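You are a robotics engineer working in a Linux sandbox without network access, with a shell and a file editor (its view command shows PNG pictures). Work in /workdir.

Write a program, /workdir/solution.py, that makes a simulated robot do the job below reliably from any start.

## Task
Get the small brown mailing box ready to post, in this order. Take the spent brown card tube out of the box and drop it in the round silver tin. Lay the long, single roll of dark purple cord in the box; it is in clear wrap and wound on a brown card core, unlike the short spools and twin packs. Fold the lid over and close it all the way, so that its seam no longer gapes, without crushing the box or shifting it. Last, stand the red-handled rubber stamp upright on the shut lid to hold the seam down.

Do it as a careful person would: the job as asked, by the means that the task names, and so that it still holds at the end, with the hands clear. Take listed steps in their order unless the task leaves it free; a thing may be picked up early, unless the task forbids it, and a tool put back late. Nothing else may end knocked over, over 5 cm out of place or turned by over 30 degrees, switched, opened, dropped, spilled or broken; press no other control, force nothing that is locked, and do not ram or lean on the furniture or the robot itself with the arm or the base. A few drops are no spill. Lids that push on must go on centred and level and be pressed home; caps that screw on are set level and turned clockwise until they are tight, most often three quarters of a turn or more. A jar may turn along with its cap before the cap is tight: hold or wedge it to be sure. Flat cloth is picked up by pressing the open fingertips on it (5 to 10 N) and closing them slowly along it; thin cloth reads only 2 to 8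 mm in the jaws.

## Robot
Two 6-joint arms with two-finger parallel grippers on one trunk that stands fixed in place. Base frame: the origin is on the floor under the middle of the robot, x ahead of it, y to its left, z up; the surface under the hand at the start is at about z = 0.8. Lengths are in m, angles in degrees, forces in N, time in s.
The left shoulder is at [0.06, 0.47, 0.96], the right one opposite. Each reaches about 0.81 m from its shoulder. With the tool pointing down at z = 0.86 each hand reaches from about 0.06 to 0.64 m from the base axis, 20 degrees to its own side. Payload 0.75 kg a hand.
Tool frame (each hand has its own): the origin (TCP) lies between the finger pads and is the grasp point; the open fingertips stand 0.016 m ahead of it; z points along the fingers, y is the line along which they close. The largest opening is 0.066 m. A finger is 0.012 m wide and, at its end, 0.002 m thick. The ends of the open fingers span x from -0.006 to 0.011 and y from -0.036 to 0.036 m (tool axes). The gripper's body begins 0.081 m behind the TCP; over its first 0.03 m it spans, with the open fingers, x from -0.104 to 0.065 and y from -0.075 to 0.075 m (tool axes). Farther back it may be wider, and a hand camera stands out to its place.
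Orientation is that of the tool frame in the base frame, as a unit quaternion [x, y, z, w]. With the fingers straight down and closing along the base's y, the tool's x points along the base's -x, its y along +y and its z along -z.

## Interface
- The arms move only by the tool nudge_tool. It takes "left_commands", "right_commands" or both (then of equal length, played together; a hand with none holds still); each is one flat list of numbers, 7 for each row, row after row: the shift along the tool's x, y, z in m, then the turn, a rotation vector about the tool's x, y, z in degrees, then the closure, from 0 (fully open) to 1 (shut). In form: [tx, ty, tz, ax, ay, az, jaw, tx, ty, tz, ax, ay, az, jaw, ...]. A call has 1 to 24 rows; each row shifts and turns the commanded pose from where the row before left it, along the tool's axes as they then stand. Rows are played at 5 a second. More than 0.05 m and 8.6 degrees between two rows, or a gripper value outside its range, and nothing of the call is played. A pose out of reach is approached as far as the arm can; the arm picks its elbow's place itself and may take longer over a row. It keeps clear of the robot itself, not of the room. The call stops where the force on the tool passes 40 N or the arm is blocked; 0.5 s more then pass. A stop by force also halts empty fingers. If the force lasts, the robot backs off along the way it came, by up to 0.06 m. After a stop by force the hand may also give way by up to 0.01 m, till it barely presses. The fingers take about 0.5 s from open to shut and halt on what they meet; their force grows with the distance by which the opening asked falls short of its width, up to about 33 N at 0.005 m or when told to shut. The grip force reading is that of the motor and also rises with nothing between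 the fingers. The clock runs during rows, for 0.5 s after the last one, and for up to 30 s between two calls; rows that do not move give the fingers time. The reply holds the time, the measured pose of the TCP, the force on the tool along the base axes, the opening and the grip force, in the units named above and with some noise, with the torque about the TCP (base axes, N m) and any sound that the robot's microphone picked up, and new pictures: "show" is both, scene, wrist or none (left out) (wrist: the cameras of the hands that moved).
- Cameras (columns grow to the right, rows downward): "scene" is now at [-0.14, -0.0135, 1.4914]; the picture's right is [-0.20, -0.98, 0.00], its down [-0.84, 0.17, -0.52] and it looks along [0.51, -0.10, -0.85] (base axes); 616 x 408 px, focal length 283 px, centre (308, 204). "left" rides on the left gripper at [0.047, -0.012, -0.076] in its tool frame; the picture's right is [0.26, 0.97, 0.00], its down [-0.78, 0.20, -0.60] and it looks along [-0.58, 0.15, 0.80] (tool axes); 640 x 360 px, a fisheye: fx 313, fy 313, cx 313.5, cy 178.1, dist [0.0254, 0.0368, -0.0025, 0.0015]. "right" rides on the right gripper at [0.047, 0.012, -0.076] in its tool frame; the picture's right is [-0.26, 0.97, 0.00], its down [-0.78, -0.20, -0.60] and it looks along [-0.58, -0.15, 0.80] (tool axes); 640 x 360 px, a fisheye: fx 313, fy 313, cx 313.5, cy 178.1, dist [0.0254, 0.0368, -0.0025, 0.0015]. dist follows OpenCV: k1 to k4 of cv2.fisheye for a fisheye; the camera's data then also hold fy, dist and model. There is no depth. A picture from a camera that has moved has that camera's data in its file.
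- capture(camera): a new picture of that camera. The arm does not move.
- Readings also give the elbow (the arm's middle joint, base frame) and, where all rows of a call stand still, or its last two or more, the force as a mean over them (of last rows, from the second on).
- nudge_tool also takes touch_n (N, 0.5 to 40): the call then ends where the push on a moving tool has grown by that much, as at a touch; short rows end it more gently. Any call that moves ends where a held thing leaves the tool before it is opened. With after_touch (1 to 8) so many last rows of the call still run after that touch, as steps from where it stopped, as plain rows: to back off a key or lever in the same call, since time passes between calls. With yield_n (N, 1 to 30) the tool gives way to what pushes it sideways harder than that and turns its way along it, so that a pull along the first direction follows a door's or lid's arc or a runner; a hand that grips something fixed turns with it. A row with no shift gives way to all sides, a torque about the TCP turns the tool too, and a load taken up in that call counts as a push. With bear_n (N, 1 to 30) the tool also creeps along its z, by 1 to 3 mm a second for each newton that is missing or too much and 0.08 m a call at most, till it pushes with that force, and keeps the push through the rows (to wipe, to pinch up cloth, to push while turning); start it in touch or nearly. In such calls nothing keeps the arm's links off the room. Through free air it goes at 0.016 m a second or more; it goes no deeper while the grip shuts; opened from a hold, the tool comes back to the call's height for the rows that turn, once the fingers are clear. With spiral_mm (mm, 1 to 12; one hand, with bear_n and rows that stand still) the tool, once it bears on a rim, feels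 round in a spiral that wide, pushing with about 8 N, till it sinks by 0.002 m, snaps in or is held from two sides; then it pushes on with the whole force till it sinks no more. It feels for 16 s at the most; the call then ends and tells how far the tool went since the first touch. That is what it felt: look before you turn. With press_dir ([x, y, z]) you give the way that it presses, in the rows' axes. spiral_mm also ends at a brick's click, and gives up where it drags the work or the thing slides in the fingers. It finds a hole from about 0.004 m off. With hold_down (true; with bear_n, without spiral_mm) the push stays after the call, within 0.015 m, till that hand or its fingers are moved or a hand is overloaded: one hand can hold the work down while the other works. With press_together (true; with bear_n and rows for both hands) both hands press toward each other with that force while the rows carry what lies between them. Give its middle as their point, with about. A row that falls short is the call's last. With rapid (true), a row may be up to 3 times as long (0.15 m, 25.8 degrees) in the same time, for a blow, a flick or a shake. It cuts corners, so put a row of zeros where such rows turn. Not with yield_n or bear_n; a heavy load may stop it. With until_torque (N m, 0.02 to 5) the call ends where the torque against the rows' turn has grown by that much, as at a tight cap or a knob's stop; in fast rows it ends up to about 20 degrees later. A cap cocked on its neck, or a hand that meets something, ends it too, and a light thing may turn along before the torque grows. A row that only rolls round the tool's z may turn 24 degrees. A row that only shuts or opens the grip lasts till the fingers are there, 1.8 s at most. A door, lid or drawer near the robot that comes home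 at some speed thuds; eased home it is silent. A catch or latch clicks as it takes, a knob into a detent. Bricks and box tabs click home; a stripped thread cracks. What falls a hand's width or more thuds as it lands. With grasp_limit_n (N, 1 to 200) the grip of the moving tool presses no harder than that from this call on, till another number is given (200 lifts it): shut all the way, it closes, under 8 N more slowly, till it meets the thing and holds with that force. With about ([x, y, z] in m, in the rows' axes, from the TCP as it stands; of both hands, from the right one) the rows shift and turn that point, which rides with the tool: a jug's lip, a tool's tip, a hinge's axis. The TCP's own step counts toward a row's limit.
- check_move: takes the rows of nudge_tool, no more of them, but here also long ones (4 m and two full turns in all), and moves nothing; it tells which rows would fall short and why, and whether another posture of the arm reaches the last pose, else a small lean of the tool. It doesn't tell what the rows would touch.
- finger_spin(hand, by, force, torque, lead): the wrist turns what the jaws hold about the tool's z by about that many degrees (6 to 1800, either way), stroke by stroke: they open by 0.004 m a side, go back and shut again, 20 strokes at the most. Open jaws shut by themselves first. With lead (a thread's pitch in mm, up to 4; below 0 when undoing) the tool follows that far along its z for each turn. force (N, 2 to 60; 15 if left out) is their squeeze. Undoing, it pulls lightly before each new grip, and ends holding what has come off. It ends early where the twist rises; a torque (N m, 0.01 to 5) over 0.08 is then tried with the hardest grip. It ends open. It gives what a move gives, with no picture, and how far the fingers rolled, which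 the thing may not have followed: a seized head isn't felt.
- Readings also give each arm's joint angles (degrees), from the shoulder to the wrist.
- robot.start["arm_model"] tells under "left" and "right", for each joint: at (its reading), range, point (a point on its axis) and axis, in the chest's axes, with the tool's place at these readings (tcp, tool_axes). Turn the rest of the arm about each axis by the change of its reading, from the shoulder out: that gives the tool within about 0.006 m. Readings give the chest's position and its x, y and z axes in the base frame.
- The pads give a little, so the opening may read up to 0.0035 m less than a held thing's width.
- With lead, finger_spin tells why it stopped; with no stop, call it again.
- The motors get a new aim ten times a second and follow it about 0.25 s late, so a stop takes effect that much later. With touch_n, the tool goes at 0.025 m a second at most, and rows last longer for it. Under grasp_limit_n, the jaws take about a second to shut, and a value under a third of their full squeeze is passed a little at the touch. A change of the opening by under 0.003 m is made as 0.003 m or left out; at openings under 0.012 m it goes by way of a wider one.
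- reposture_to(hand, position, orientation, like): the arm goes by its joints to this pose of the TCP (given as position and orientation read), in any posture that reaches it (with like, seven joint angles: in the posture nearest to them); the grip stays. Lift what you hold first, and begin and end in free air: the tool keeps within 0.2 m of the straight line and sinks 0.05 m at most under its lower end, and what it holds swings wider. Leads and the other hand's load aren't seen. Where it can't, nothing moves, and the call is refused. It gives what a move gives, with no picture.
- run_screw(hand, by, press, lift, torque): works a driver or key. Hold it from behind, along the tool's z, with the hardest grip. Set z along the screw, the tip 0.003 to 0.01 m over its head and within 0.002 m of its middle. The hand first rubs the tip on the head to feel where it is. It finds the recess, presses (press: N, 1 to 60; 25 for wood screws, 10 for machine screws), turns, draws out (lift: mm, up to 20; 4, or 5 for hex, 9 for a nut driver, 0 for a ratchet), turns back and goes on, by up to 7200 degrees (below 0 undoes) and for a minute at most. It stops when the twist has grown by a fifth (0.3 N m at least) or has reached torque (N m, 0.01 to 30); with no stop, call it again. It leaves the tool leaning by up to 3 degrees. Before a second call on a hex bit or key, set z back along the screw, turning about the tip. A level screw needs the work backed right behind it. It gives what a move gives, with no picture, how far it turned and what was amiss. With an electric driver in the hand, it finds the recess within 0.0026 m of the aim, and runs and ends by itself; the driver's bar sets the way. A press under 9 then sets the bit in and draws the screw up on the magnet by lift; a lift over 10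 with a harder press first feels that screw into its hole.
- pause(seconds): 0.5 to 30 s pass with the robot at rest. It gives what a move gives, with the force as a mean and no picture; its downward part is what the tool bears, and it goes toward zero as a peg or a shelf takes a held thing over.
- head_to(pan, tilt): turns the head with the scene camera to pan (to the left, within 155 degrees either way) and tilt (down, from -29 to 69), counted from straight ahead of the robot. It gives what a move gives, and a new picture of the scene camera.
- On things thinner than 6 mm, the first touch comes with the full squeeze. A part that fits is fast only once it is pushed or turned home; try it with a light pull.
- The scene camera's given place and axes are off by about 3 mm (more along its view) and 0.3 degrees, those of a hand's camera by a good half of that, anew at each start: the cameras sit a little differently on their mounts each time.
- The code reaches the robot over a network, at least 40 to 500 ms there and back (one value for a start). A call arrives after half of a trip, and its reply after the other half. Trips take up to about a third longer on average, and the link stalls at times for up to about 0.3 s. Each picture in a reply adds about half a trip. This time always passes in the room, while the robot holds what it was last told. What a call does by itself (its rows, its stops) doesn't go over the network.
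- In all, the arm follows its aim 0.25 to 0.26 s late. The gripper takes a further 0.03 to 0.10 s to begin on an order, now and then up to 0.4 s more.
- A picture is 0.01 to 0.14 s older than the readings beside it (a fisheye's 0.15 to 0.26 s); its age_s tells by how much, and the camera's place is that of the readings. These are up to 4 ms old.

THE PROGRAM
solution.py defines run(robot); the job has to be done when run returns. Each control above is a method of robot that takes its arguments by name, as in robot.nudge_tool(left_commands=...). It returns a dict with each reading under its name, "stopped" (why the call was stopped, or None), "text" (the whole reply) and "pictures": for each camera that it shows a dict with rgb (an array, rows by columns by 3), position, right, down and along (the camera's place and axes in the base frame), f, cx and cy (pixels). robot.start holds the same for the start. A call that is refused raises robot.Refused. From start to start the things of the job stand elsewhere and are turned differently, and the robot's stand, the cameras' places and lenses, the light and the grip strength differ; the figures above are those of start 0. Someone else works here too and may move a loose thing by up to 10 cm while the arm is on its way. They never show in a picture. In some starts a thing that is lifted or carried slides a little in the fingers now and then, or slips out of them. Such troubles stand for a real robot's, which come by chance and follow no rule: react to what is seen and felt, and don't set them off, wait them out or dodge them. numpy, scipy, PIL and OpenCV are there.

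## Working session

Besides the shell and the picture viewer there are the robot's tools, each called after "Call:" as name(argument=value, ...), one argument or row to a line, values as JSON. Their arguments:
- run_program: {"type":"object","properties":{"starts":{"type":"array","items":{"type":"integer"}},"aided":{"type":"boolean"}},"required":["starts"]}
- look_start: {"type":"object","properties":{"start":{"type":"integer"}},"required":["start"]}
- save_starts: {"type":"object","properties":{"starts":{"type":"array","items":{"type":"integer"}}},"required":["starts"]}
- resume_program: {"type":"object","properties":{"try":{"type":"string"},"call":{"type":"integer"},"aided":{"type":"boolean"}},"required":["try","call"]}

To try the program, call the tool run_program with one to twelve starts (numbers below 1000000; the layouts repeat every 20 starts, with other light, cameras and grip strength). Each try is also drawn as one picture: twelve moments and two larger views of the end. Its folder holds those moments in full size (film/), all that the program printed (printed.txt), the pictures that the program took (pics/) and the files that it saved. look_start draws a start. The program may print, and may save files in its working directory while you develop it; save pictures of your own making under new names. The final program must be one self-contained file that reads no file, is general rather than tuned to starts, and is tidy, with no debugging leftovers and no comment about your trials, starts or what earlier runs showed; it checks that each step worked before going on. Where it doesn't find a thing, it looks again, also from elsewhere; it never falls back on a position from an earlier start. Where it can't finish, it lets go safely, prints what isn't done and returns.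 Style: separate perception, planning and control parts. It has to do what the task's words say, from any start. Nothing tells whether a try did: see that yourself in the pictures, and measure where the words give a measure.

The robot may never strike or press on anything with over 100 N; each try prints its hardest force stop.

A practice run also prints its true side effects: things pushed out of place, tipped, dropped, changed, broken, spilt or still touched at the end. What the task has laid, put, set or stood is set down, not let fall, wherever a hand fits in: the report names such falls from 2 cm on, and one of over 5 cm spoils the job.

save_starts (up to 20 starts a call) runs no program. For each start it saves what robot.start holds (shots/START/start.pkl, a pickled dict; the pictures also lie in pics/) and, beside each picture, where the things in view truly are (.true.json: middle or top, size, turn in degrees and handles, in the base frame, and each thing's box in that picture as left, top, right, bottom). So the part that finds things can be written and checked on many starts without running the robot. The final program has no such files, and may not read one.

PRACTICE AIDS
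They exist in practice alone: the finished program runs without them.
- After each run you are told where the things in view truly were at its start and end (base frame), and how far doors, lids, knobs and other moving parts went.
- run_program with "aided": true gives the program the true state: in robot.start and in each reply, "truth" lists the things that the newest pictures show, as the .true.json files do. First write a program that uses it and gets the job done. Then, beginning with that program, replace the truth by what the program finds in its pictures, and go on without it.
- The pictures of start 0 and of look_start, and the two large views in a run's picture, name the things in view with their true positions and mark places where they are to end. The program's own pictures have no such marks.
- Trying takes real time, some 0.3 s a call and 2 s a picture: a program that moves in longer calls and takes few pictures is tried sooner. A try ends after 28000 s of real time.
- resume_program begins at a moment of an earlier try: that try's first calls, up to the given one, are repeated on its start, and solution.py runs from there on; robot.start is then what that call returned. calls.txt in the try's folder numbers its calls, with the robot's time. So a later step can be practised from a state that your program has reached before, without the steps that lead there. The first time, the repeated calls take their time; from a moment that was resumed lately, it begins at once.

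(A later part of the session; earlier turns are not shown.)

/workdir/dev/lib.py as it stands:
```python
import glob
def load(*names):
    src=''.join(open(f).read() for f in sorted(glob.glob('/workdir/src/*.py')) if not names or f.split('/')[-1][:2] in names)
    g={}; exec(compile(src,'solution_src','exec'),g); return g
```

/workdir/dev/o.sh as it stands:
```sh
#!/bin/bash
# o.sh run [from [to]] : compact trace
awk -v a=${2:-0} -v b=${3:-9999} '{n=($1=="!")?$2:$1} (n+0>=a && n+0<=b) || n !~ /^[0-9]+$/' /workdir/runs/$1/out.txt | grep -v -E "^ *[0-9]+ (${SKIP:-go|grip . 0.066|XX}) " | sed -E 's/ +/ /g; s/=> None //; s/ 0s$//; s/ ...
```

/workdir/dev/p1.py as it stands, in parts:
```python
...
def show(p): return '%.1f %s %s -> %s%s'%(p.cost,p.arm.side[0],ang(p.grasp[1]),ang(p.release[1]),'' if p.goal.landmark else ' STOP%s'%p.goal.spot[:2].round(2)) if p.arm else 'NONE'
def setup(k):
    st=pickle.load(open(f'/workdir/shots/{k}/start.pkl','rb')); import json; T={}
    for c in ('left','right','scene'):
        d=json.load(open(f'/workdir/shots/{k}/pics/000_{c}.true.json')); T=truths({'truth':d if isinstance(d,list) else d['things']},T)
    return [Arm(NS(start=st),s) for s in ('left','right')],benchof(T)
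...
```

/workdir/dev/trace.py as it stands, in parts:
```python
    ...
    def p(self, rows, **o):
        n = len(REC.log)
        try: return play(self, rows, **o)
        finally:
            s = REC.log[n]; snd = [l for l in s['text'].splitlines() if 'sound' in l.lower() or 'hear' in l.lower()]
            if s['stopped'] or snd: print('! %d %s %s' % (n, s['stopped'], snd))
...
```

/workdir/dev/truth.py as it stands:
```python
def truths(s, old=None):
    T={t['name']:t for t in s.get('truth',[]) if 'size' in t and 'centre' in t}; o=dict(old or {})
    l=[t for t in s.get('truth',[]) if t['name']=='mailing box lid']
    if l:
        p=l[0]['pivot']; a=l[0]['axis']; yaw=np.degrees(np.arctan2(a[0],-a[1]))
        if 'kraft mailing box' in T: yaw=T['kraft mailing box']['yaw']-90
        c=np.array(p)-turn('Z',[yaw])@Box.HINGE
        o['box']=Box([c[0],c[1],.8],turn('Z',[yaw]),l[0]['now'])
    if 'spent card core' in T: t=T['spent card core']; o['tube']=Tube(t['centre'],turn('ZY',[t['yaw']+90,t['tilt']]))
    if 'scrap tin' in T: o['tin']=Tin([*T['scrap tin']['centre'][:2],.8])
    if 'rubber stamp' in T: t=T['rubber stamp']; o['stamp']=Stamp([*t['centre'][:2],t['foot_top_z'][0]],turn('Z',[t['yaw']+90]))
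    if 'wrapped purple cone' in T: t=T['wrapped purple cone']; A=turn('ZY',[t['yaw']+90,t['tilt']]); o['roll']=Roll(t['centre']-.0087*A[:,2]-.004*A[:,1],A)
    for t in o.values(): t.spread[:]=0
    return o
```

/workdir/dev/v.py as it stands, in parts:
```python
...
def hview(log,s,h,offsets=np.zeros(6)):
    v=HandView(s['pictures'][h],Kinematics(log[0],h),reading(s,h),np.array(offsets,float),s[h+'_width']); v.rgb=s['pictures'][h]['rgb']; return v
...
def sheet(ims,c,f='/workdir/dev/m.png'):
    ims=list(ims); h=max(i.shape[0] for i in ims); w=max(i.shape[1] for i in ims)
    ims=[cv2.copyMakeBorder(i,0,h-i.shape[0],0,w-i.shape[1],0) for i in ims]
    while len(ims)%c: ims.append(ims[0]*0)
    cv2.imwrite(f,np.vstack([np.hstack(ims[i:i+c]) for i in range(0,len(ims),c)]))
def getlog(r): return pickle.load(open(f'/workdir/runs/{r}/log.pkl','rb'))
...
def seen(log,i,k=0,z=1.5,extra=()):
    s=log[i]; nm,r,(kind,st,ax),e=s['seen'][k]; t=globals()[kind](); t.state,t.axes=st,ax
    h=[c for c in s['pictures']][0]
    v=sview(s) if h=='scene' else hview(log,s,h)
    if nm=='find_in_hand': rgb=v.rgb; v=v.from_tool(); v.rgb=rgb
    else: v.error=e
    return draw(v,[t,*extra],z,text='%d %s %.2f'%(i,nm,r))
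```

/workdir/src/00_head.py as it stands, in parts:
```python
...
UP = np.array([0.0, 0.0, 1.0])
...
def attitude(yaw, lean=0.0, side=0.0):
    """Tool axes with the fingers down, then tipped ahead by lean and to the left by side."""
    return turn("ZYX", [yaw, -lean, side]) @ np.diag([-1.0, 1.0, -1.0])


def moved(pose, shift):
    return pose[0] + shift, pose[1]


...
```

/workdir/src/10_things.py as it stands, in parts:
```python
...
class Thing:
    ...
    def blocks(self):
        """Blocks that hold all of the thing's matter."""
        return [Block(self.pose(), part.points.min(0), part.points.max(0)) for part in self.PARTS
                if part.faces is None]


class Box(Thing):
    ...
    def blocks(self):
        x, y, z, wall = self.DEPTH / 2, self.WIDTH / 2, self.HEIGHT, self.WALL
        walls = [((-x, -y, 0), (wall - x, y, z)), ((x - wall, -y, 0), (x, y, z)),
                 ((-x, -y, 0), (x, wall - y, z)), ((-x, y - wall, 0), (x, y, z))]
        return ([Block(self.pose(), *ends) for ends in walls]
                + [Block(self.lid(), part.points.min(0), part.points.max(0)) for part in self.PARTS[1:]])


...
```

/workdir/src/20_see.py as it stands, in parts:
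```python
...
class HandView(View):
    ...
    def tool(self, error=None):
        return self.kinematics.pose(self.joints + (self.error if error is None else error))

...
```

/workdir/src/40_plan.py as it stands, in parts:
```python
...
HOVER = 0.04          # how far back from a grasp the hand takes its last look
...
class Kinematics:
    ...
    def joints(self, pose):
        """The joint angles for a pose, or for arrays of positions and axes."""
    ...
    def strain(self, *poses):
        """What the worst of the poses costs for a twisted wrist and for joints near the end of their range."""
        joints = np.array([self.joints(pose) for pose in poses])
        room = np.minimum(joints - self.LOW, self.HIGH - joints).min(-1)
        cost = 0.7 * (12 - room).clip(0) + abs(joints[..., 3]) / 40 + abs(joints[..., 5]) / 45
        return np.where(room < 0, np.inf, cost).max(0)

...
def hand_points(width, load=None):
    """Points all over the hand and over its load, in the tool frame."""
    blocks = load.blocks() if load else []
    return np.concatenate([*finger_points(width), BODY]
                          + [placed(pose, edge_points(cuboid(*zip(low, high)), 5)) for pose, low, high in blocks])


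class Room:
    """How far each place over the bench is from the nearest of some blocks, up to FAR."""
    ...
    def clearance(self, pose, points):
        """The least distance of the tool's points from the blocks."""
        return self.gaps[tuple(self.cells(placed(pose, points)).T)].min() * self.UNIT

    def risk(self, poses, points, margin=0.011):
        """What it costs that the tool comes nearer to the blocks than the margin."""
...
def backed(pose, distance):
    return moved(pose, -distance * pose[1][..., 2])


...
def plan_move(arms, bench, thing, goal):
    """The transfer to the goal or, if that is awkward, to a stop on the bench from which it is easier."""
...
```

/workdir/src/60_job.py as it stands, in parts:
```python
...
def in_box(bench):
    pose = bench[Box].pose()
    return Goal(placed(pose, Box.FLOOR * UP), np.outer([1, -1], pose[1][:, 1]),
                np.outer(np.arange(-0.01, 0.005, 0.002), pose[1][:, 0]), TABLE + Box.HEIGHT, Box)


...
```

```bash
cd /workdir && cat dev/trace.py dev/rec.py dev/v.py && ls dev runs && cat dev/q8.py
```

```text
def _trace():
    import time
    def fmt(x):
        if isinstance(x, Sighting): return 'S(%.2f %s)' % (x.rating, fmt(x.thing))
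        if isinstance(x, Transfer): return 'T(%.1f %s %s -> %s %s)' % (x.cost, x.arm and x.arm.side, fmt(x.grasp), fmt(x.release), fmt(x.goal.landmark))
        if isinstance(x, Box): return 'Box%s yaw %.1f lid %.1f' % (x.state[:2].round(4), rotation_vector(x.pose()[1])[2], x.angle)
        if isinstance(x, Thing): return '%s%s z%s' % (type(x).__name__, x.pose()[0].round(4), x.pose()[1][:, 2].round(2))
        if isinstance(x, type): return x.__name__
        if isinstance(x, Arm): return x.side
        if isinstance(x, np.ndarray) and x.shape == (3, 3):
            a = Rotation.from_matrix(x @ np.diag([-1., 1, -1])).as_euler('ZYX', degrees=True); return '<%d,%d,%d>' % tuple(np.round(a * [1, -1, 1]))
        if isinstance(x, np.ndarray): return str(x.round(3))
        if isinstance(x, Goal): return ''
        if isinstance(x, tuple): return '(' + ' '.join(fmt(y) for y in x) + ')'
        if isinstance(x, (float, np.floating)): return '%.3f' % x
        return str(x) if isinstance(x, (bool, np.bool_, int, str, type(None))) else ''
    def wrap(owner, name, args=True):
        f = owner[name] if isinstance(owner, dict) else getattr(owner, name)
        def g(*a, **k):
            t = time.process_time(); r = f(*a, **k); extra = ''
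            if name in ('find', 'align') and r.error is not None and isinstance(a[0], HandView): extra = ' d%s e%s' % (((a[0].tool(r.error)[0] - a[0].tool()[0]) * 1e3).round(0), r.error.round(1))
            if name in ('find', 'align', 'find_in_hand'): REC.log[-1].setdefault('seen', []).append((name, r.rating, r.thing and (type(r.thing).__name__, r.thing.state, r.thing.axes), r.error))
            if isinstance(a[0], Arm) and not isinstance(owner, dict): extra = ' at %s w%.3f F%s' % (a[0].pose()[0].round(4), a[0].width(), np.round(a[0].reply[a[0].side + '_force']))
            print(' %3d %s %s => %s%s %.0fs' % (len(REC.log) - 1, name, ' '.join(filter(None, map(fmt, a))) if args else '', fmt(r), extra, time.process_time() - t)); return r
        if isinstance(owner, dict): owner[name] = g
        else: setattr(owner, name, g)
    for n in ('find', 'align'): wrap(globals(), n, False)
    for n in ('find_in_hand',): wrap(globals(), n)
    for n in ('plan_move',): wrap(globals(), n, False)
    for n in ('settle', 'bear_down', 'grip', 'rise', 'feel_floor', 'go'): wrap(Arm, n)
    for n in ('travel', 'pick', 'put', 'lower', 'note_slip', 'unmoved', 'put_aside'): wrap(Job, n)
    play = Arm.play
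    def p(self, rows, **o):
        n = len(REC.log)
        try: return play(self, rows, **o)
        finally:
            s = REC.log[n]; snd = [l for l in s['text'].splitlines() if 'sound' in l.lower() or 'hear' in l.lower()]
            if s['stopped'] or snd: print('! %d %s %s' % (n, s['stopped'], snd))
    Arm.play = p
_trace()


class _Recorder:
    def __init__(self, robot):
        self._r = robot; self.start = robot.start; self.Refused = robot.Refused; self.log = []
        self._add('start', {}, robot.start)
    def _add(self, name, kw, s):
        d = {k: v for k, v in s.items() if k not in ('pictures',)}
        d['pictures'] = {c: dict(p) for c, p in s.get('pictures', {}).items()}
        d['call'] = (name, kw); self.log.append(d)
    def __getattr__(self, name):
        f = getattr(self._r, name)
        def g(**kw):
            assert len(self.log) < 230, 'too many calls'
            s = f(**kw); self._add(name, kw, s); return s
        return g
_run = run
def run(robot):
    import pickle, traceback
    np.set_printoptions(suppress=True, linewidth=200)
    r = _Recorder(robot); globals()['REC'] = r
    import io, contextlib
    buf = io.StringIO(); tb = None
    with contextlib.redirect_stdout(buf):
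        try: _run(r)
        except Exception: tb = traceback.format_exc()
    open('out.txt', 'w').write(buf.getvalue() + (tb or ''))
    print('\n'.join(l[:200] for l in buf.getvalue().splitlines() if not l.startswith(('left', 'right', ' ', '#')))[-900:])
    if tb: print(tb[-500:])
    pickle.dump(r.log, open('log.pkl', 'wb'))
import sys,pickle,time; sys.path.insert(0,'/workdir/dev')
from lib import load; globals().update(load()); exec(open('/workdir/dev/truth.py').read())
np.set_printoptions(suppress=True,linewidth=200)
def reading(s,h): return np.array(s[h+'_position']),Rotation.from_quat(s[h+'_orientation']).as_matrix()
def hview(log,s,h,offsets=np.zeros(6)):
    v=HandView(s['pictures'][h],Kinematics(log[0],h),reading(s,h),np.array(offsets,float),s[h+'_width']); v.rgb=s['pictures'][h]['rgb']; return v
def draw(v,things,z=1.5,pts=(),text=''):
    im=cv2.resize(v.rgb[...,::-1],None,fx=z,fy=z,interpolation=cv2.INTER_CUBIC)
    dot=lambda q,c,r=3: cv2.circle(im,tuple(np.round(((q.clip(-999,9999)+.5)*z-.5)*4).astype(int)),r,c,-1,cv2.LINE_AA,2)
    for t in things:
        o=Outline(v,t,2 if v.fisheye is None else 4); sh=v.sees(o.pixels)
        for q,s_ in zip(o.pixels,sh): dot(q,(0,255,0) if s_ else (0,0,255))
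    for p in pts: dot(v.project(np.array(p)),(0,255,255),10)
    cv2.putText(im,text,(4,16),0,.55,(0,255,255),2)
    return im
def sheet(ims,c,f='/workdir/dev/m.png'):
    ims=list(ims); h=max(i.shape[0] for i in ims); w=max(i.shape[1] for i in ims)
    ims=[cv2.copyMakeBorder(i,0,h-i.shape[0],0,w-i.shape[1],0) for i in ims]
    while len(ims)%c: ims.append(ims[0]*0)
    cv2.imwrite(f,np.vstack([np.hstack(ims[i:i+c]) for i in range(0,len(ims),c)]))
def getlog(r): return pickle.load(open(f'/workdir/runs/{r}/log.pkl','rb'))
def calib(v,things,reach=36):
    best=None
    for roll in range(-8,9,4):
        v.error=np.r_[0.,0,0,0,0,roll]; v.spread=np.array([1.5,1.5,2,2,2,2.])
        sc=slide_onto(v,things[0],reach,priors_of(v,things[:1]))
        if best is None or sc>best[0]: best=(sc,v.error.copy())
    v.error=best[1]; pr=priors_of(v,things); pr[:6]=0; v.spread=np.array([1.5,1.5,2,2,2,4.])
    refine(v,things[:1],pr[:13],(10,8,5)); return refine(v,things,pr)
def sview(s):
    v=View(s['pictures']['scene']); v.rgb=s['pictures']['scene']['rgb']; return v
def alltruth(log,upto=None):
    T={}
    for s in log[::-1]: T=truths(s,T)
    if upto is not None:
        for s in log[:upto+1]: T=truths(s,T)
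    return T
SCENES=[('006_start0',3),('006_start1',3),('006_start2',3),('006_start5',3),('011_start3',4),('011_start8',4),('011_start17',4)]
KIND=dict(box=Box,tin=Tin,roll=Roll,stamp=Stamp,tube=Tube)
def benchof(T): return Bench({KIND[k]:t for k,t in T.items()})
def cal(log,c,h):
    v=hview(log,log[c],h); v.spread=np.array([1.5,1.5,2,2,2,4.]); return align(v,benchof(alltruth(log,c)),Box,.03,(-8,-4,0,4,8)).error
def seen(log,i,k=0,z=1.5,extra=()):
    s=log[i]; nm,r,(kind,st,ax),e=s['seen'][k]; t=globals()[kind](); t.state,t.axes=st,ax
    h=[c for c in s['pictures']][0]
    v=sview(s) if h=='scene' else hview(log,s,h)
    if nm=='find_in_hand': rgb=v.rgb; v=v.from_tool(); v.rgb=rgb
    else: v.error=e
    return draw(v,[t,*extra],z,text='%d %s %.2f'%(i,nm,r))
dev:
an2.py
an3.py
base.py
common.py
ctl0.py
ed.py
efit.py
exp1.py
exp2.py
exp3.py
exp4.py
exp5.py
exp6.py
exp7.py
exp8.py
f1.py
f2.py
f3.py
f4.py
f5.py
f6.py
f7.py
f8.py
fing.py
kin.py
lib.py
ls.py
m.png
m2.png
mk.sh
mont.py
o.sh
p1.py
p2.py
q1.py
q2.py
q3.py
q4.py
q5.py
q6.py
q7.py
q8.py
r1.py
r2.py
r3.py
rec.py
ref.pkl
shape.py
t1.py
t2.py
t3.py
tab.py
trace.py
truecam.py
truestart.py
truth.py
v.py

runs:
002_start1
003_start0
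004_start0
005_start0
005_start1
005_start15
005_start2
005_start5
006_start0
006_start1
006_start2
006_start5
007_start0
008_start0
008_start5
009_start0
010_start0
011_start17
011_start3
011_start8
012_start1
013_start1
013_start8
from v import *
def multi(views,Bs,e,reaches=(5,4,3,2,2)):
    for reach in reaches:
        O=[]
        for v,B in zip(views,Bs):
          v.error=e
          for k in (Box,Tube,Tin,Stamp):
            t=B[k]; v.screens=[b for o in B.values() if o is not t for b in o.blocks()]
            o=Outline(v,t); off,cl=o.find_edges(v,reach); O.append((v,o.points(),o,o.pixels+off[:,None]*o.normals,cl*(cl>.2)))
        f=lambda x: np.concatenate([c*softened(((v.project(P,x)-tg)*o.normals).sum(1),reach/4) for v,P,o,tg,c in O]+[x/5])
        e=least_squares(f,e).x
    for v in views: v.screens=[]
    return e
R={}
for r in ('006_start0','006_start1','006_start2','006_start5'):
  log=getlog(r)
  for h in ('left','right'):
    V,Bs,E,I=[],[],[],[]
    for i,s in enumerate(log):
      if i and h in s['pictures']:
        B=benchof(alltruth(log,i)); v=hview(log,s,h); d=np.linalg.norm(B[Box].middle()-v.camera()[0]); px=v.project(B[Box].middle())
        if not(0.17<d<.32 and 200<px[0]<440 and 30<px[1]<260): continue
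        v.spread=np.array([1.2,1.2,1.5,2,2,3.]); S=align(v,B,Box,.03,(-8,-4,0,4,8)); V.append(v); Bs.append(B); E.append(S.error); I.append(i)
    e=multi(V,Bs,np.median(E,0)); R[r,h]=(e,I); v=V[0]; z=np.zeros(6)
    print(r,h,e.round(1),'tcp',((v.tool(e)[0]-v.tool(z)[0])*1e3).round(1),'rot',rotation_vector(v.tool(e)[1]@v.tool(z)[1].T).round(1),'single dz',[int(round(1e3*(v.tool(x)[0]-v.tool(e)[0])[2])) for v,x in zip(V,E)],flush=True)
pickle.dump(R,open('ref.pkl','wb'))
```

```bash
cd /workdir && bash dev/o.sh 013_start1 | head -150
```

```text
 1 travel L ([.22 .45 1.05] <0,0,0>)
 2 travel R ([.22 -.45 1.05] <0,0,0>)
 3 find => S(.86 Box[.3836 .0028] yaw -.2 lid 97.1) 1s
 3 find => S(.87 Tin[.3203 -.1491 .8] z[0 -0 1])
 3 find => S(.88 Stamp[.2609 -.2937 .8] z[-0 -0 1]) 5s
 3 find => S(.79 Roll[.4276 .1733 .8152] z[1 -.01 -0]) 1s
 4 travel R ([.383 -.106 .955] <90,20,0>)
 4 grip R .066 at [.38 -.1028 .9536] w.066 F[-12 -14 -2]
 5 align => S(.90 Box[.3837 .0027] yaw .6 lid 11.1) d[-5 4 2] e[.8 -.1 -.2 -.2 .3 .7] 1s
 5 find => S(.86 Tube[.3843 .0035 .825] z[0 0 1]) d[0 0 -0] e[.8 -.1 -.2 -.2 .3 .7] 1s
 5 plan_move => T(7.3 R ([.386 .001 .842] <120,26,0>) -> ([.322 -.147 .862] <45,10,0>) Tin) 8s
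 6 grip R .038 at [.3752 -.0967 .9559] w.038 F[-11 -9 -2]
 7 travel R ([.394 -.014 .878] <120,26,0>)
 7 settle R ([.394 -.014 .878] <120,26,0>) .004 => True at [.3926 -.0121 .8781] w.038 F[-17 -18 -0]
 8 align => S(.83 Tube[.3836 .0046 .825] z[0 0 1]) d[16 -17 -1] e[-1 -.4 -.1 -2.3 1.1 .9]
 8 pick R Tube ([.386 .001 .842] <120,26,0>) .007 => False
 9 travel R ([.385 -.106 .955] <91,20,0>)
 10 grip R .066 at [.3844 -.1082 .9485] w.066 F[16 12 -1]
 11 align => S(.95 Box[.3837 .0027] yaw .7 lid 11.4) d[0 -0 0] e[.8 -.2 -.2 -.3 .3 .6]
 11 find => S(.86 Tube[.3654 .0255 .825] z[-0 0 1]) d[0 0 0] e[.8 -.2 -.2 -.3 .3 .6] 1s
 11 plan_move => T(1.4 R ([.368 .023 .842] <135,34,0>) -> ([.321 -.148 .862] <60,18,0>) Tin) 6s
 12 grip R .038 at [.3837 -.1098 .9491] w.038 F[4 4 -4]
 13 travel R ([.384 .007 .875] <135,34,0>)
 14 settle R ([.384 .007 .875] <135,34,0>) .004 => True at [.3836 .0085 .8764] w.038 F[-21 -19 -0]
 15 align => S(.84 Tube[.3654 .0253 .825] z[-0 0 1]) d[-1 1 -2] e[.9 -0 -.2 -.3 .1 .8]
 16 settle R ([.378 .013 .863] <135,34,0>) => True at [.3774 .0133 .8631] w.038 F[3 2 5]
 19 settle R ([.368 .023 .842] <135,34,0>) => True at [.3666 .0233 .8397] w.038 F[-5 -4 -8]
 20 grip R 0 6.000 at [.3673 .0239 .8423] w.022 F[-6 -5 0]
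 21 rise R .025 => True at [.368 .0227 .861] w.022 F[-2 -1 -9]
 21 pick R Tube ([.368 .023 .842] <135,34,0>) .008 => True
 22 travel R ([.322 -.147 .917] <60,18,0>)
 23 find_in_hand Tube[.0077 -0 .0157] z[-.57 0 -.82] => S(.96 Tube[.0095 -.0002 .0206] z[-.53 -0 -.85]) 1s
 23 align => S(.72 Tin[.3204 -.1491 .8] z[0 -0 1]) d[-2 0 1] e[1 -.2 -.2 -0 .5 .9]
 26 settle R ([.321 -.147 .916] <60,18,0>) => True at [.3212 -.1463 .9157] w.022 F[2 1 6]
 27 lower R ([.321 -.147 .861] <60,18,0>) => True
 28 grip R .034 at [.3196 -.1467 .8593] w.035 F[-1 0 1]
 29 rise R .086 => True at [.3201 -.1463 .9417] w.035 F[1 -1 -10]
 29 put R <60,18,0> => True 1s
 30 travel R ([.289 -.204 .92] <60,18,0>)
 31 grip R .066 at [.2896 -.2044 .9203] w.066 F[-2 -4 -1]
 32 align => S(.81 Tin[.3203 -.1491 .8] z[0 -0 1]) d[-0 1 0] e[1 -.2 -.2 .1 .4 1]
 32 find => S(.84 Tube[.3152 -.1521 .825] z[0 -0 1]) d[0 -0 0] e[1 -.2 -.2 .1 .4 .9] 1s
 33 travel R ([.22 -.45 1.05] <0,0,0>)
 34 travel L ([.383 .112 .955] <-89,20,0>)
 34 grip L .066 at [.3773 .1059 .9571] w.066 F[-9 10 -1]
 35 align => S(.81 Box[.3837 .0028] yaw .2 lid 106.5) d[-5 5 10] e[-.2 -1 -.7 1.2 2.8 -1.9] 1s
 36 travel L ([.376 .174 .903] <-1,10,0>)
 36 grip L .066 at [.3736 .1711 .8979] w.066 F[10 -10 -2]
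 37 find => S(.79 Roll[.4586 .1774 .8151] z[1 .03 -0]) d[1 -0 1] e[-.3 -1.1 -.8 1.2 2.8 -1.9] 1s
 37 plan_move => T(16.0 L ([.457 .177 .826] <2,10,0>) -> ([.389 .005 .83] <-88,10,-8>) Box) 1s
 37 grip L .066 at [.3735 .1712 .8978] w.066 F[10 -10 -2]
 38 travel L ([.45 .177 .865] <2,10,0>)
 39 settle L ([.45 .177 .865] <2,10,0>) .004 => True at [.4484 .1774 .8643] w.066 F[-1 0 4]
 40 align => S(.87 Roll[.4582 .1773 .8151] z[1 .05 -0]) d[10 2 5] e[.2 -1.2 -1.1 2.8 1.8 -1.6]
 40 pick L Roll ([.457 .177 .826] <2,10,0>) .007 => False
 41 travel L ([.407 .176 .903] <2,10,0>)
 41 grip L .066 at [.4073 .1759 .8975] w.066 F[12 -10 -4]
 42 find => S(.90 Roll[.4377 .1773 .8153] z[-1 -.02 -0]) d[-1 0 -1] e[-.2 -.9 -.7 1.1 2.9 -1.9] 1s
 42 plan_move => T(16.3 L ([.436 .177 .826] <1,10,0>) -> ([.389 .005 .83] <-88,10,-8>) Box) 1s
 42 grip L .066 at [.4064 .1762 .8972] w.066 F[13 -11 -4]
 43 travel L ([.429 .177 .866] <1,10,0>)
 44 settle L ([.429 .177 .866] <1,10,0>) .004 => True at [.4278 .1783 .8646] w.066 F[-4 3 2]
 45 align => S(.87 Roll[.4382 .1771 .8153] z[-1 -.02 -0]) d[-5 1 2] e[-.5 -1.5 -.6 .9 4.2 -1.9]
 48 settle L ([.431 .177 .851] <1,10,0>) => True at [.4326 .1753 .8532] w.066 F[-7 6 -2]
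 50 bear_down L .027 3 at [.4346 .1784 .832] w.066 F[0 -1 9]
 50 feel_floor L .8 => True at [.4346 .1784 .8181] w.066 F[0 -1 9]
 52 grip L 0 12.000 at [.4361 .1779 .8225] w.044 F[-4 4 -0]
 53 rise L .025 => True at [.4338 .1798 .8354] w.044 F[-0 1 -9]
 53 pick L Roll ([.436 .177 .826] <1,10,0>) .008 => True
 54 travel L ([.38 .004 .89] <-87,9,-16>)
 55 find_in_hand Roll[-.0003 -0 .0073] z[.99 0 -.17] => S(.84 Roll[.0121 -.0067 .0068] z[.99 -.01 -.17])
 55 align => S(.23 Box[.3839 .0028] yaw -1.0 lid 106.5) d[-5 -1 -3] e[-.5 -.7 -.5 .6 3.2 -2.2]
 56 find => S(.95 Box[.385 .0037] yaw .2 lid 111.4)
 56 unmoved Box => True
 57 travel L ([.385 -.008 .893] <-92,10,8>)
 58 find_in_hand Roll[.0121 -.0067 .0068] z[.99 -.01 -.17] => S(.99 Roll[.0122 -.0068 .0066] z[.98 .03 -.17])
 58 align => S(.09 Box[.384 .003] yaw .5 lid 106.5) d[-10 -5 -2] e[-.8 -.9 -.6 -.6 3.1 -2]
 59 find => S(.69 Box[.3831 .0032] yaw .4 lid 107.6)
 59 unmoved Box => True
 60 travel L ([.388 -.008 .891] <-87,10,-8>)
 61 find_in_hand Roll[.0122 -.0068 .0066] z[.98 .03 -.17] => S(.96 Roll[.0124 -.0065 .0062] z[.98 .03 -.17])
 61 align => S(.18 Box[.3839 .0028] yaw -.4 lid 106.5) d[-5 -1 -2] e[-.5 -.9 -.6 .5 3.3 -2.1]
 62 find => S(.96 Box[.3835 .0031] yaw -.1 lid 115.3)
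 62 unmoved Box => True
 62 put L <-88,10,-8> => False 2s
 62 put L <-87,10,-7> => False
 63 travel L ([.468 .131 .849] <-82,10,0>)
 64 find_in_hand Roll[.0124 -.0065 .0062] z[.98 .03 -.17] => S(.99 Roll[.0128 -.006 .0063] z[.98 .03 -.17])
 66 settle L ([.467 .131 .844] <-82,10,0>) => True at [.4666 .13 .8431] w.043 F[2 -2 5]
 67 bear_down L .027 3 at [.4675 .1294 .8343] w.043 F[1 -1 8]
 67 lower L ([.467 .131 .824] <-82,10,0>) => True
 68 grip L .051 at [.4675 .1294 .8344] w.051 F[-5 4 -2]
 69 rise L .040 => True at [.4639 .1313 .8572] w.051 F[-0 1 -8]
 69 put L <-87,10,-7> => True
 69 put_aside L 1s
 70 travel L ([.46 .179 .92] <-90,2,0>)
 71 grip L .066 at [.4579 .1787 .9138] w.066 F[0 -1 1]
 72 find => S(.84 Roll[.4624 .1396 .8154] z[-.12 .99 -0]) d[-0 1 -2] e[-.2 -.9 -.6 1.3 2.9 -1.9] 1s
 72 plan_move => T(16.4 L ([.462 .141 .826] <-83,10,0>) -> ([.389 .005 .83] <-88,10,-8>) Box) 1s
 72 grip L .066 at [.4579 .1787 .9138] w.066 F[0 0 0]
 73 travel L ([.461 .148 .866] <-83,10,0>)
 74 settle L ([.461 .148 .866] <-83,10,0>) .004 => True at [.4607 .1484 .8672] w.066 F[3 -2 6]
 75 align => S(.83 Roll[.4624 .1395 .8154] z[-.11 .99 -0]) d[-2 3 -5] e[-.2 -.6 -.5 1.3 3 -2.1]
 77 settle L ([.462 .146 .851] <-83,10,0>) => True at [.461 .1459 .8498] w.066 F[2 -1 4]
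 79 bear_down L .028 3 at [.4607 .1412 .8248] w.066 F[-2 3 8]
 79 feel_floor L .8 => True at [.4607 .1412 .818] w.066 F[-2 3 8]
 81 grip L 0 12.000 at [.4617 .1414 .821] w.040 F[9 -7 -1]
 82 rise L .025 => True at [.4615 .144 .836] w.033 F[1 -2 -10]
 82 pick L Roll ([.462 .141 .826] <-83,10,0>) .009 => True
 83 travel L ([.388 .005 .889] <-88,10,-8>)
 84 find_in_hand Roll[-.0009 0 .0058] z[.98 -0 -.17] => S(.81 Roll[-.0001 -.0013 .0117] z[.98 0 -.18])
 84 align => S(.19 Box[.3839 .0029] yaw -.3 lid 106.5) d[-7 -4 1] e[-.6 -1 -.7 -.1 3 -2]
 85 find => S(.76 Box[.3833 .003] yaw -.2 lid 96.5)
 85 unmoved Box => True
 88 settle L ([.391 .005 .888] <-88,10,-8>) => True at [.3911 .006 .8891] w.033 F[3 -2 6]
 89 lower L ([.391 .005 .83] <-88,10,-8>) => True
 90 grip L .034 at [.3916 .0012 .8367] w.033 F[-2 2 -0]
 91 rise L .078 => True at [.3905 .0012 .9016] w.033 F[0 0 -9]
 91 put L <-88,10,-8> => True 1s
 92 travel L ([.383 .112 .955] <-90,20,0>)
 93 grip L .066 at [.3808 .1122 .9554] w.066 F[14 -11 -0]
 94 align => S(.76 Box[.3839 .0026] yaw -1.9 lid 113.1) d[-2 3 1] e[-.4 -1.9 .3 1.7 2.5 -.9] 1s
 94 find => S(.89 Roll[.3803 .002 .8192] z[.05 1 0]) d[0 -0 0] e[-.4 -1.9 .3 1.7 2.4 -.9] 1s
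 95 grip R 0 5 at [.2209 -.452 1.058] w.001 F[1 -0 1]
 96 travel L ([.22 .45 1.05] <0,0,0>)
 97 travel R ([.27 .004 .925] <60,18,0>)
! 100 None ['heard: thud']
 100 bear_down R .025 4 at [.4173 .0011 .8655] w.001 F[4 6 9]
 101 rise R .040 => True at [.4147 -.0021 .882] w.001 F[1 2 -8]
 102 travel R ([.38 -.106 .955] <88,20,0>)
 103 grip R .066 at [.3787 -.1101 .9534] w.066 F[9 8 -3]
 104 align => S(.97 Box[.3839 .0025] yaw -.7 lid -1.0) d[-2 1 -4] e[1.5 .1 -.2 -.4 .3 2.5]
 105 travel R ([.383 -.106 .955] <89,20,0>)
 105 grip R .066 at [.3838 -.1065 .9592] w.066 F[-9 -6 -2]
 106 align => S(.97 Box[.3839 .0025] yaw -.3 lid -1.2) d[0 0 0] e[1.7 .1 -.2 -.9 .2 2.5]
 107 travel R ([.225 -.33 .928] <45,10,0>)
 107 grip R .066 at [.2259 -.332 .9306] w.066 F[10 8 2]
 108 find => S(.92 Stamp[.2631 -.2954 .7999] z[-0 0 1]) d[0 0 0] e[1.7 .1 -.2 -.8 .1 2.5] 4s
 108 plan_move => T(.5 R ([.263 -.295 .863] <45,18,0>) -> ([.401 .002 .905] <60,18,0>) Box)
 108 grip R .066 at [.2257 -.3322 .9304] w.066 F[10 7 2]
 109 travel R ([.254 -.304 .901] <45,18,0>)
 109 settle R ([.254 -.304 .901] <45,18,0>) .004 => True at [.2543 -.3039 .9003] w.066 F[0 -1 8]
 110 align => S(.88 Stamp[.2632 -.2952 .7999] z[-0 0 1]) d[1 -1 0] e[1.6 .1 -.1 -1.3 -.2 2.6]
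 111 settle R ([.258 -.301 .887] <45,18,0>) => True at [.257 -.2993 .8872] w.066 F[1 -0 7]
 113 settle R ([.263 -.295 .863] <45,18,0>) => True at [.2628 -.2952 .8622] w.066 F[6 6 -6]
 114 grip R 0 2.000 at [.2626 -.2971 .8617] w.024 F[9 7 1]
 115 rise R .025 => True at [.2636 -.2978 .8877] w.024 F[0 1 -12]
 115 pick R Stamp ([.263 -.295 .863] <45,18,0>) .007 => True
 117 travel R ([.4 .001 .93] <60,17,0>)
 118 find_in_hand Stamp[.0169 -0 .0594] z[-.3 0 -.95] => S(.88 Stamp[.0148 .0011 .0588] z[-.26 -.02 -.97]) 1s
```

```bash
cd /workdir/dev && cat lib.py truth.py p1.py && cat > q9.py <<'E'
from v import *
log=getlog('013_start1')
sheet([seen(log,37,0,1.2),seen(log,40,0,1.2),seen(log,42,0,1.2),seen(log,35,0,1.2),seen(log,55,0,1.2),seen(log,84,0,1.2)],2)
for i in (87,88,89,90,91,98,99,100,101):
    s=log[i]; c=s['call']; print(i,c[0],{k:(np.round(v,3) if 'commands' not in k else (len(v)//7,round(v[-1],3))) for k,v in c[1].items() if k!='show'},s['left_width'],s['stopped'],s['clock'])
print(log[100]['text'][:900])
E
python3 q9.py
```

```text
import glob
def load(*names):
    src=''.join(open(f).read() for f in sorted(glob.glob('/workdir/src/*.py')) if not names or f.split('/')[-1][:2] in names)
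    g={}; exec(compile(src,'solution_src','exec'),g); return g
def truths(s, old=None):
    T={t['name']:t for t in s.get('truth',[]) if 'size' in t and 'centre' in t}; o=dict(old or {})
    l=[t for t in s.get('truth',[]) if t['name']=='mailing box lid']
    if l:
        p=l[0]['pivot']; a=l[0]['axis']; yaw=np.degrees(np.arctan2(a[0],-a[1]))
        if 'kraft mailing box' in T: yaw=T['kraft mailing box']['yaw']-90
        c=np.array(p)-turn('Z',[yaw])@Box.HINGE
        o['box']=Box([c[0],c[1],.8],turn('Z',[yaw]),l[0]['now'])
    if 'spent card core' in T: t=T['spent card core']; o['tube']=Tube(t['centre'],turn('ZY',[t['yaw']+90,t['tilt']]))
    if 'scrap tin' in T: o['tin']=Tin([*T['scrap tin']['centre'][:2],.8])
    if 'rubber stamp' in T: t=T['rubber stamp']; o['stamp']=Stamp([*t['centre'][:2],t['foot_top_z'][0]],turn('Z',[t['yaw']+90]))
    if 'wrapped purple cone' in T: t=T['wrapped purple cone']; A=turn('ZY',[t['yaw']+90,t['tilt']]); o['roll']=Roll(t['centre']-.0087*A[:,2]-.004*A[:,1],A)
    for t in o.values(): t.spread[:]=0
    return o
from v import *
from types import SimpleNamespace as NS
def ang(x): return '<%d,%d,%d>'%tuple(np.round(Rotation.from_matrix(x@np.diag([-1.,1,-1])).as_euler('ZYX',degrees=True)*[1,-1,1]))
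def show(p): return '%.1f %s %s -> %s%s'%(p.cost,p.arm.side[0],ang(p.grasp[1]),ang(p.release[1]),'' if p.goal.landmark else ' STOP%s'%p.goal.spot[:2].round(2)) if p.arm else 'NONE'
def setup(k):
    st=pickle.load(open(f'/workdir/shots/{k}/start.pkl','rb')); import json; T={}
    for c in ('left','right','scene'):
        d=json.load(open(f'/workdir/shots/{k}/pics/000_{c}.true.json')); T=truths({'truth':d if isinstance(d,list) else d['things']},T)
    return [Arm(NS(start=st),s) for s in ('left','right')],benchof(T)
if __name__=='__main__':
  for k in range(20):
    arms,B=setup(k)
    if len(B)<5: print(k,'missing'); continue
    t0=time.time(); o=[show(plan_move(arms,B,B[Tube],in_tin(B)))]; del B[Tube]; o.append(show(plan_move(arms,B,B[Roll],in_box(B)))); del B[Roll]
    a,s=plan_fold(arms,B); o.append(a.side[0]+ang(s[0][1])); B[Box]=B[Box].opened(0); o.append(show(plan_move(arms,B,B[Stamp],on_lid(B))))
    print(k,'%.2f'%B[Box].state[1],' | '.join(o),'%.0fs'%(time.time()-t0))
87 nudge_tool {'left_commands': (1, 1.0)} 0.0329 None 204.8
88 nudge_tool {'left_commands': (1, 1.0)} 0.0329 None 205.7
89 nudge_tool {'left_commands': (10, 1.0)} 0.0262 None 209.0
90 nudge_tool {'left_commands': (2, 0.482), 'grasp_limit_n': np.float64(15.0)} 0.0329 None 211.4
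91 nudge_tool {'left_commands': (10, 0.482)} 0.0327 None 214.1
98 nudge_tool {'right_commands': (24, 1.0)} 0.0655 None 241.7
99 nudge_tool {'right_commands': (1, 1.0)} 0.0655 None 242.7
100 nudge_tool {'right_commands': (11, 1.0), 'bear_n': np.int64(4), 'press_dir': array([ 0.305, -0.008,  0.952])} 0.0655 None 245.6
101 nudge_tool {'right_commands': (6, 1.0)} 0.0655 None 247.7
clock: 245.6
left_position: [0.225, 0.4453, 1.0452]
left_orientation: [0.001, 1.0, -0.021, 0.014]
left_force: [4.9, -1.5, 0.4]
left_mean force: [5.16, -1.04, 0.58]
left_torque: [-0.08, -0.18, 0.0]
left_width: 0.0655
left_finger_force: 0.1
left_joint angles: [5.8, -38.3, 0.0, 126.0, 2.2, 90.6, 5.7]
left_elbow: [-0.0789, 0.484, 1.2318]
right_position: [0.426, -0.0059, 0.8624]
right_orientation: [-0.494, 0.855, 0.079, 0.137]
right_force: [3.6, 5.5, 9.0]
right_mean force: [2.14, 3.68, 8.06]
right_torque: [-0.26, 0.08, 0.05]
right_width: 0.0007
right_finger_force: 0.1
right_joint angles: [50.8, 41.6, 0.0, 66.3, 3.5, 54.1, -10.9]
right_elbow: [0.2139, -0.2809, 1.145]
right joints allow a turn about the tool's z of: [180.0, -160.0]
chest position: [-0.0001, -0.0002, 0.9602]
chest axes: [[1.0, 0.0, 0.0001], [0.0, 1.0, 0.0], [-0.0001, 0.0, 1.0]]
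head pan, tilt: [-0.1, 52.0]
heard: thud
```

View /workdir/dev/m.png

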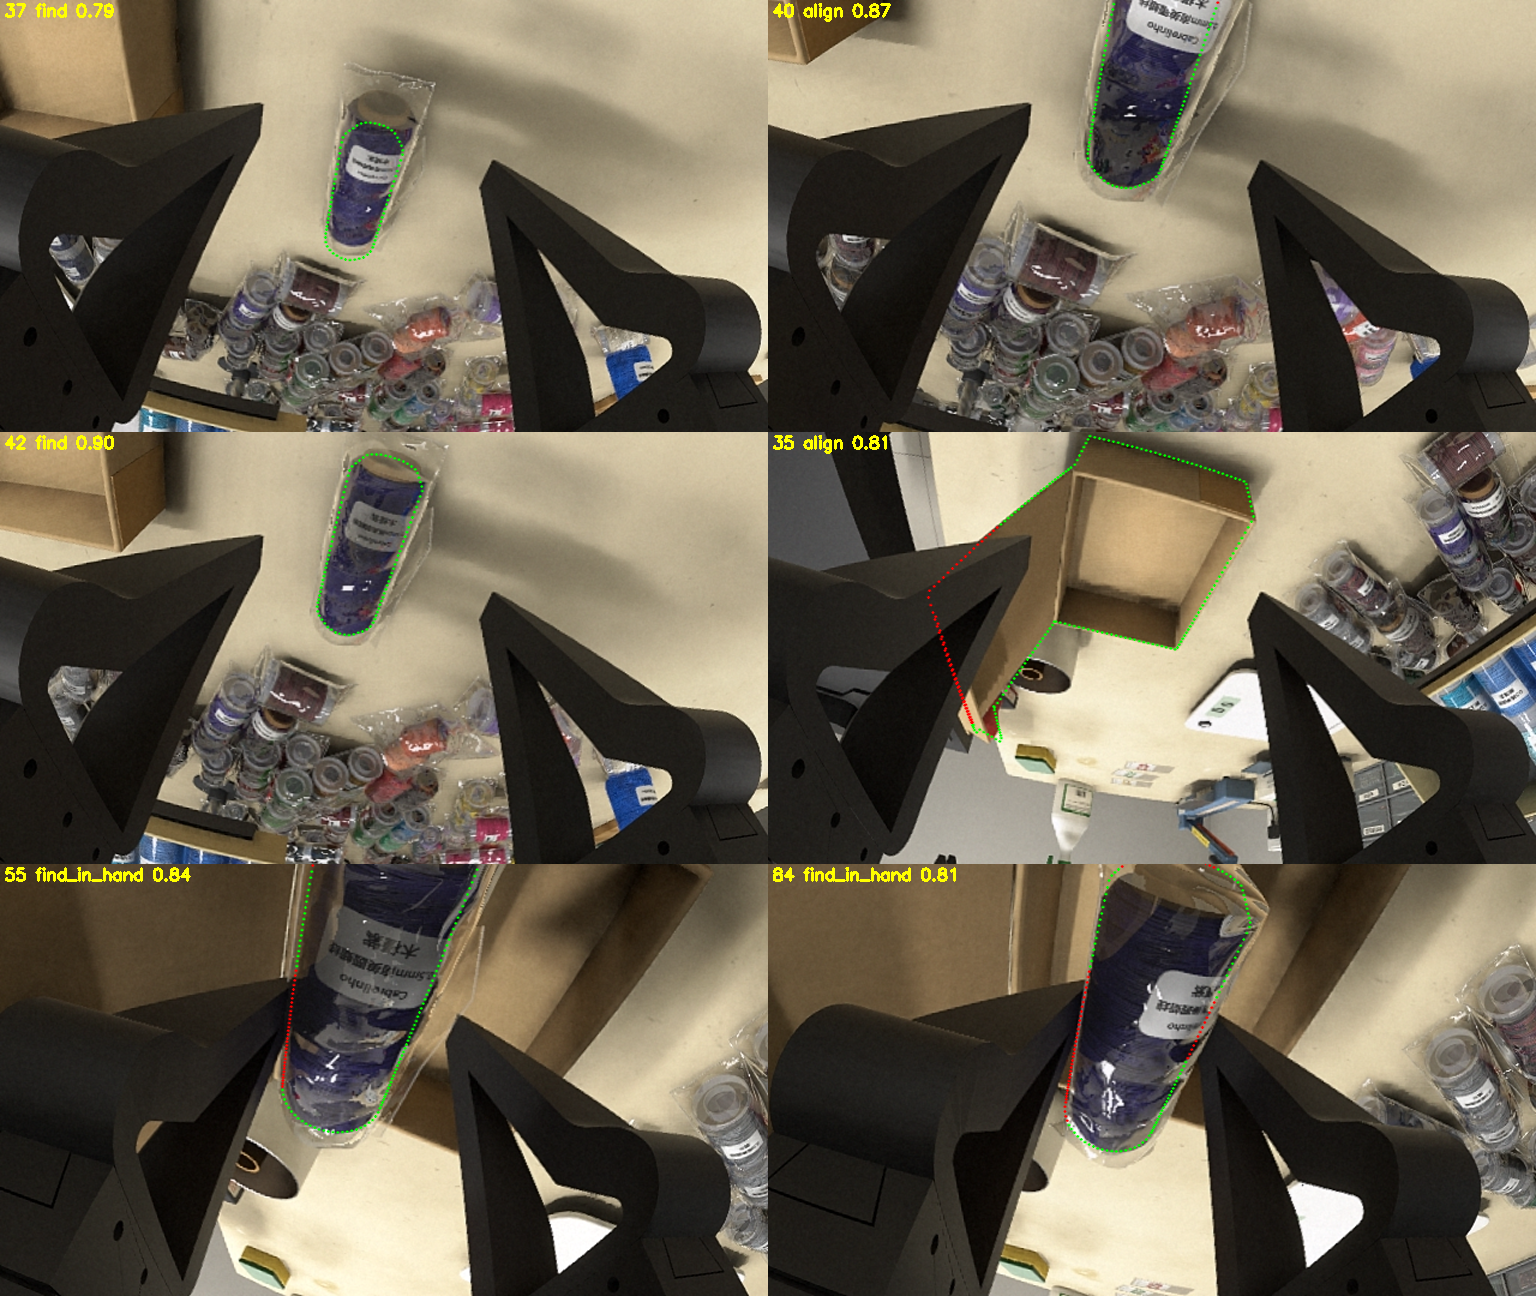

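```bash
cd /workdir/dev && cat > q10.py <<'E'
from p1 import *
for k in (1,8,15):
  arms,B=setup(k); del B[Tube]; p=plan_move(arms,B,B[Roll],in_box(B)); print(k,show(p),p.release[0].round(3),B[Box].state[:2])
  a=p.arm; room=Room(B.blocks(Roll)); g=p.grasp; r=p.release
  print(' grasp strain',a.kinematics.strain(g,backed(g,HOVER),moved(g,.05*UP)).round(1),'risk',room.risk([g,backed(g,.02),backed(g,.04)],hand_points(.066)),'rel strain',a.kinematics.strain(r,moved(r,.064*UP)).round(1),a.kinematics.joints(r).round(),a.kinematics.joints(g).round())
  for side in (0,-8,-16,-24):
   for lean in (2,10,26,42):
    o=[]
    for dx in (-.008,-.004,0,.004):
      t=attitude(-90,lean,side); pos=np.r_[B[Box].state[0]+dx,B[Box].state[1],r[0][2]]
      P=hand_points(.05); o.append('%d/%d'%tuple(min(room.clearance((pos+UP*h,t),Q) for h in (0,.03,.064))*1e3 for Q in (P[P[:,2]>-.045],P[P[:,2]<=-.045])))
    if k==1: print(side,lean,o,a.kinematics.strain((pos,t),(pos+.064*UP,t)).round(1))
print(pickle.load(open('ref.pkl','rb')).keys())
for (r,h),(e,I) in pickle.load(open('ref.pkl','rb')).items():
  log=getlog(r); print(r,h,e.round(1),[((v.tool(e)[0]-v.tool()[0])*1e3).round().tolist() for v in [hview(log,log[i],h) for i in I[::3]]])
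E
python3 q10.py
```

```text
1 13.4 l <0,10,0> -> <-88,11,-8> [0.389 0.001 0.826] [0.39 0.  ]
 grasp strain 1.3 risk 0.0 rel strain 2.2 [-50. -28.  44. -14.  71.  43.] [-41. -48.  83.   9.  48. -47.]
0 2 ['3/0', '7/0', '10/0', '8/0'] 7.8
0 10 ['2/0', '6/0', '9/0', '6/0'] 1.1
0 26 ['0/0', '2/0', '6/0', '2/0'] 1.9
0 42 ['0/0', '0/0', '2/0', '0/0'] 3.4
-8 2 ['4/0', '7/3', '3/7', '2/11'] inf
-8 10 ['4/0', '6/3', '2/7', '0/11'] 5.6
-8 26 ['4/0', '4/3', '2/6', '0/8'] 2.1
-8 42 ['2/0', '0/0', '0/0', '0/0'] 3.3
-16 2 ['8/12', '4/14', '0/14', '0/14'] inf
-16 10 ['4/10', '4/10', '0/10', '0/11'] inf
-16 26 ['0/0', '0/0', '0/2', '0/2'] 2.2
-16 42 ['0/0', '0/0', '0/0', '0/0'] 3.2
-24 2 ['0/6', '2/8', '0/8', '0/10'] inf
-24 10 ['0/2', '0/4', '0/6', '0/7'] inf
-24 26 ['0/0', '0/0', '0/0', '0/0'] 5.4
-24 42 ['0/0', '0/0', '0/0', '0/0'] 3.1
8 9.1 l <0,2,0> -> <-89,3,-16> [0.384 0.1   0.827] [0.39 0.1 ]
 grasp strain 0.7 risk 0.0 rel strain 1.5 [-44. -36.  60. -13.  76.  50.] [-28. -54.  92.   1.  50. -29.]
15 9.4 l <0,2,0> -> <-89,3,-16> [0.382 0.05  0.827] [0.39 0.05]
 grasp strain 0.8 risk 0.0 rel strain 1.4 [-47. -28.  45. -14.  82.  45.] [-34. -50.  85.   1.  53. -35.]
dict_keys([('006_start0', 'left'), ('006_start0', 'right'), ('006_start1', 'left'), ('006_start1', 'right'), ('006_start2', 'left'), ('006_start2', 'right'), ('006_start5', 'left'), ('006_start5', 'right')])
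006_start0 left [-0.4  0.5 -0.8  1.2  1.5 -3.6] [[-2.0, 1.0, -1.0], [-3.0, 1.0, -2.0], [-3.0, 0.0, -2.0]]
006_start0 right [ 0.5 -1.7  2.4 -0.2 -3.1  5.4] [[-2.0, 1.0, 2.0], [-2.0, 1.0, 2.0], [-2.0, 1.0, 2.0]]
006_start1 left [ 0.  -1.1  1.1  0.3 -0.6 -0.4] [[-2.0, 3.0, 3.0], [-2.0, 3.0, 3.0], [-1.0, 3.0, 3.0]]
006_start1 right [ 0.2 -0.1 -0.2 -0.5  0.1  1. ] [[-0.0, 1.0, 2.0], [-0.0, 1.0, 2.0], [-0.0, 1.0, 2.0]]
006_start2 left [ 0.  -0.8  0.4 -0.5 -0.6 -2.7] [[-0.0, -1.0, 6.0], [0.0, -1.0, 6.0], [0.0, -1.0, 6.0]]
006_start2 right [ 0.1 -0.  -0.3 -0.7  0.7  0.9] [[-1.0, -1.0, 1.0], [-1.0, -1.0, 0.0], [-1.0, -1.0, 0.0]]
006_start5 left [ 0.4 -0.1  0.  -0.1  0.5 -0.3] [[0.0, 3.0, 1.0], [0.0, 3.0, 1.0], [0.0, 3.0, 1.0]]
006_start5 right [ 1.7 -0.8  1.  -3.2 -2.4 -1.5] [[-2.0, 6.0, 1.0], [-3.0, 6.0, -2.0], [-4.0, 7.0, -1.0]]
```

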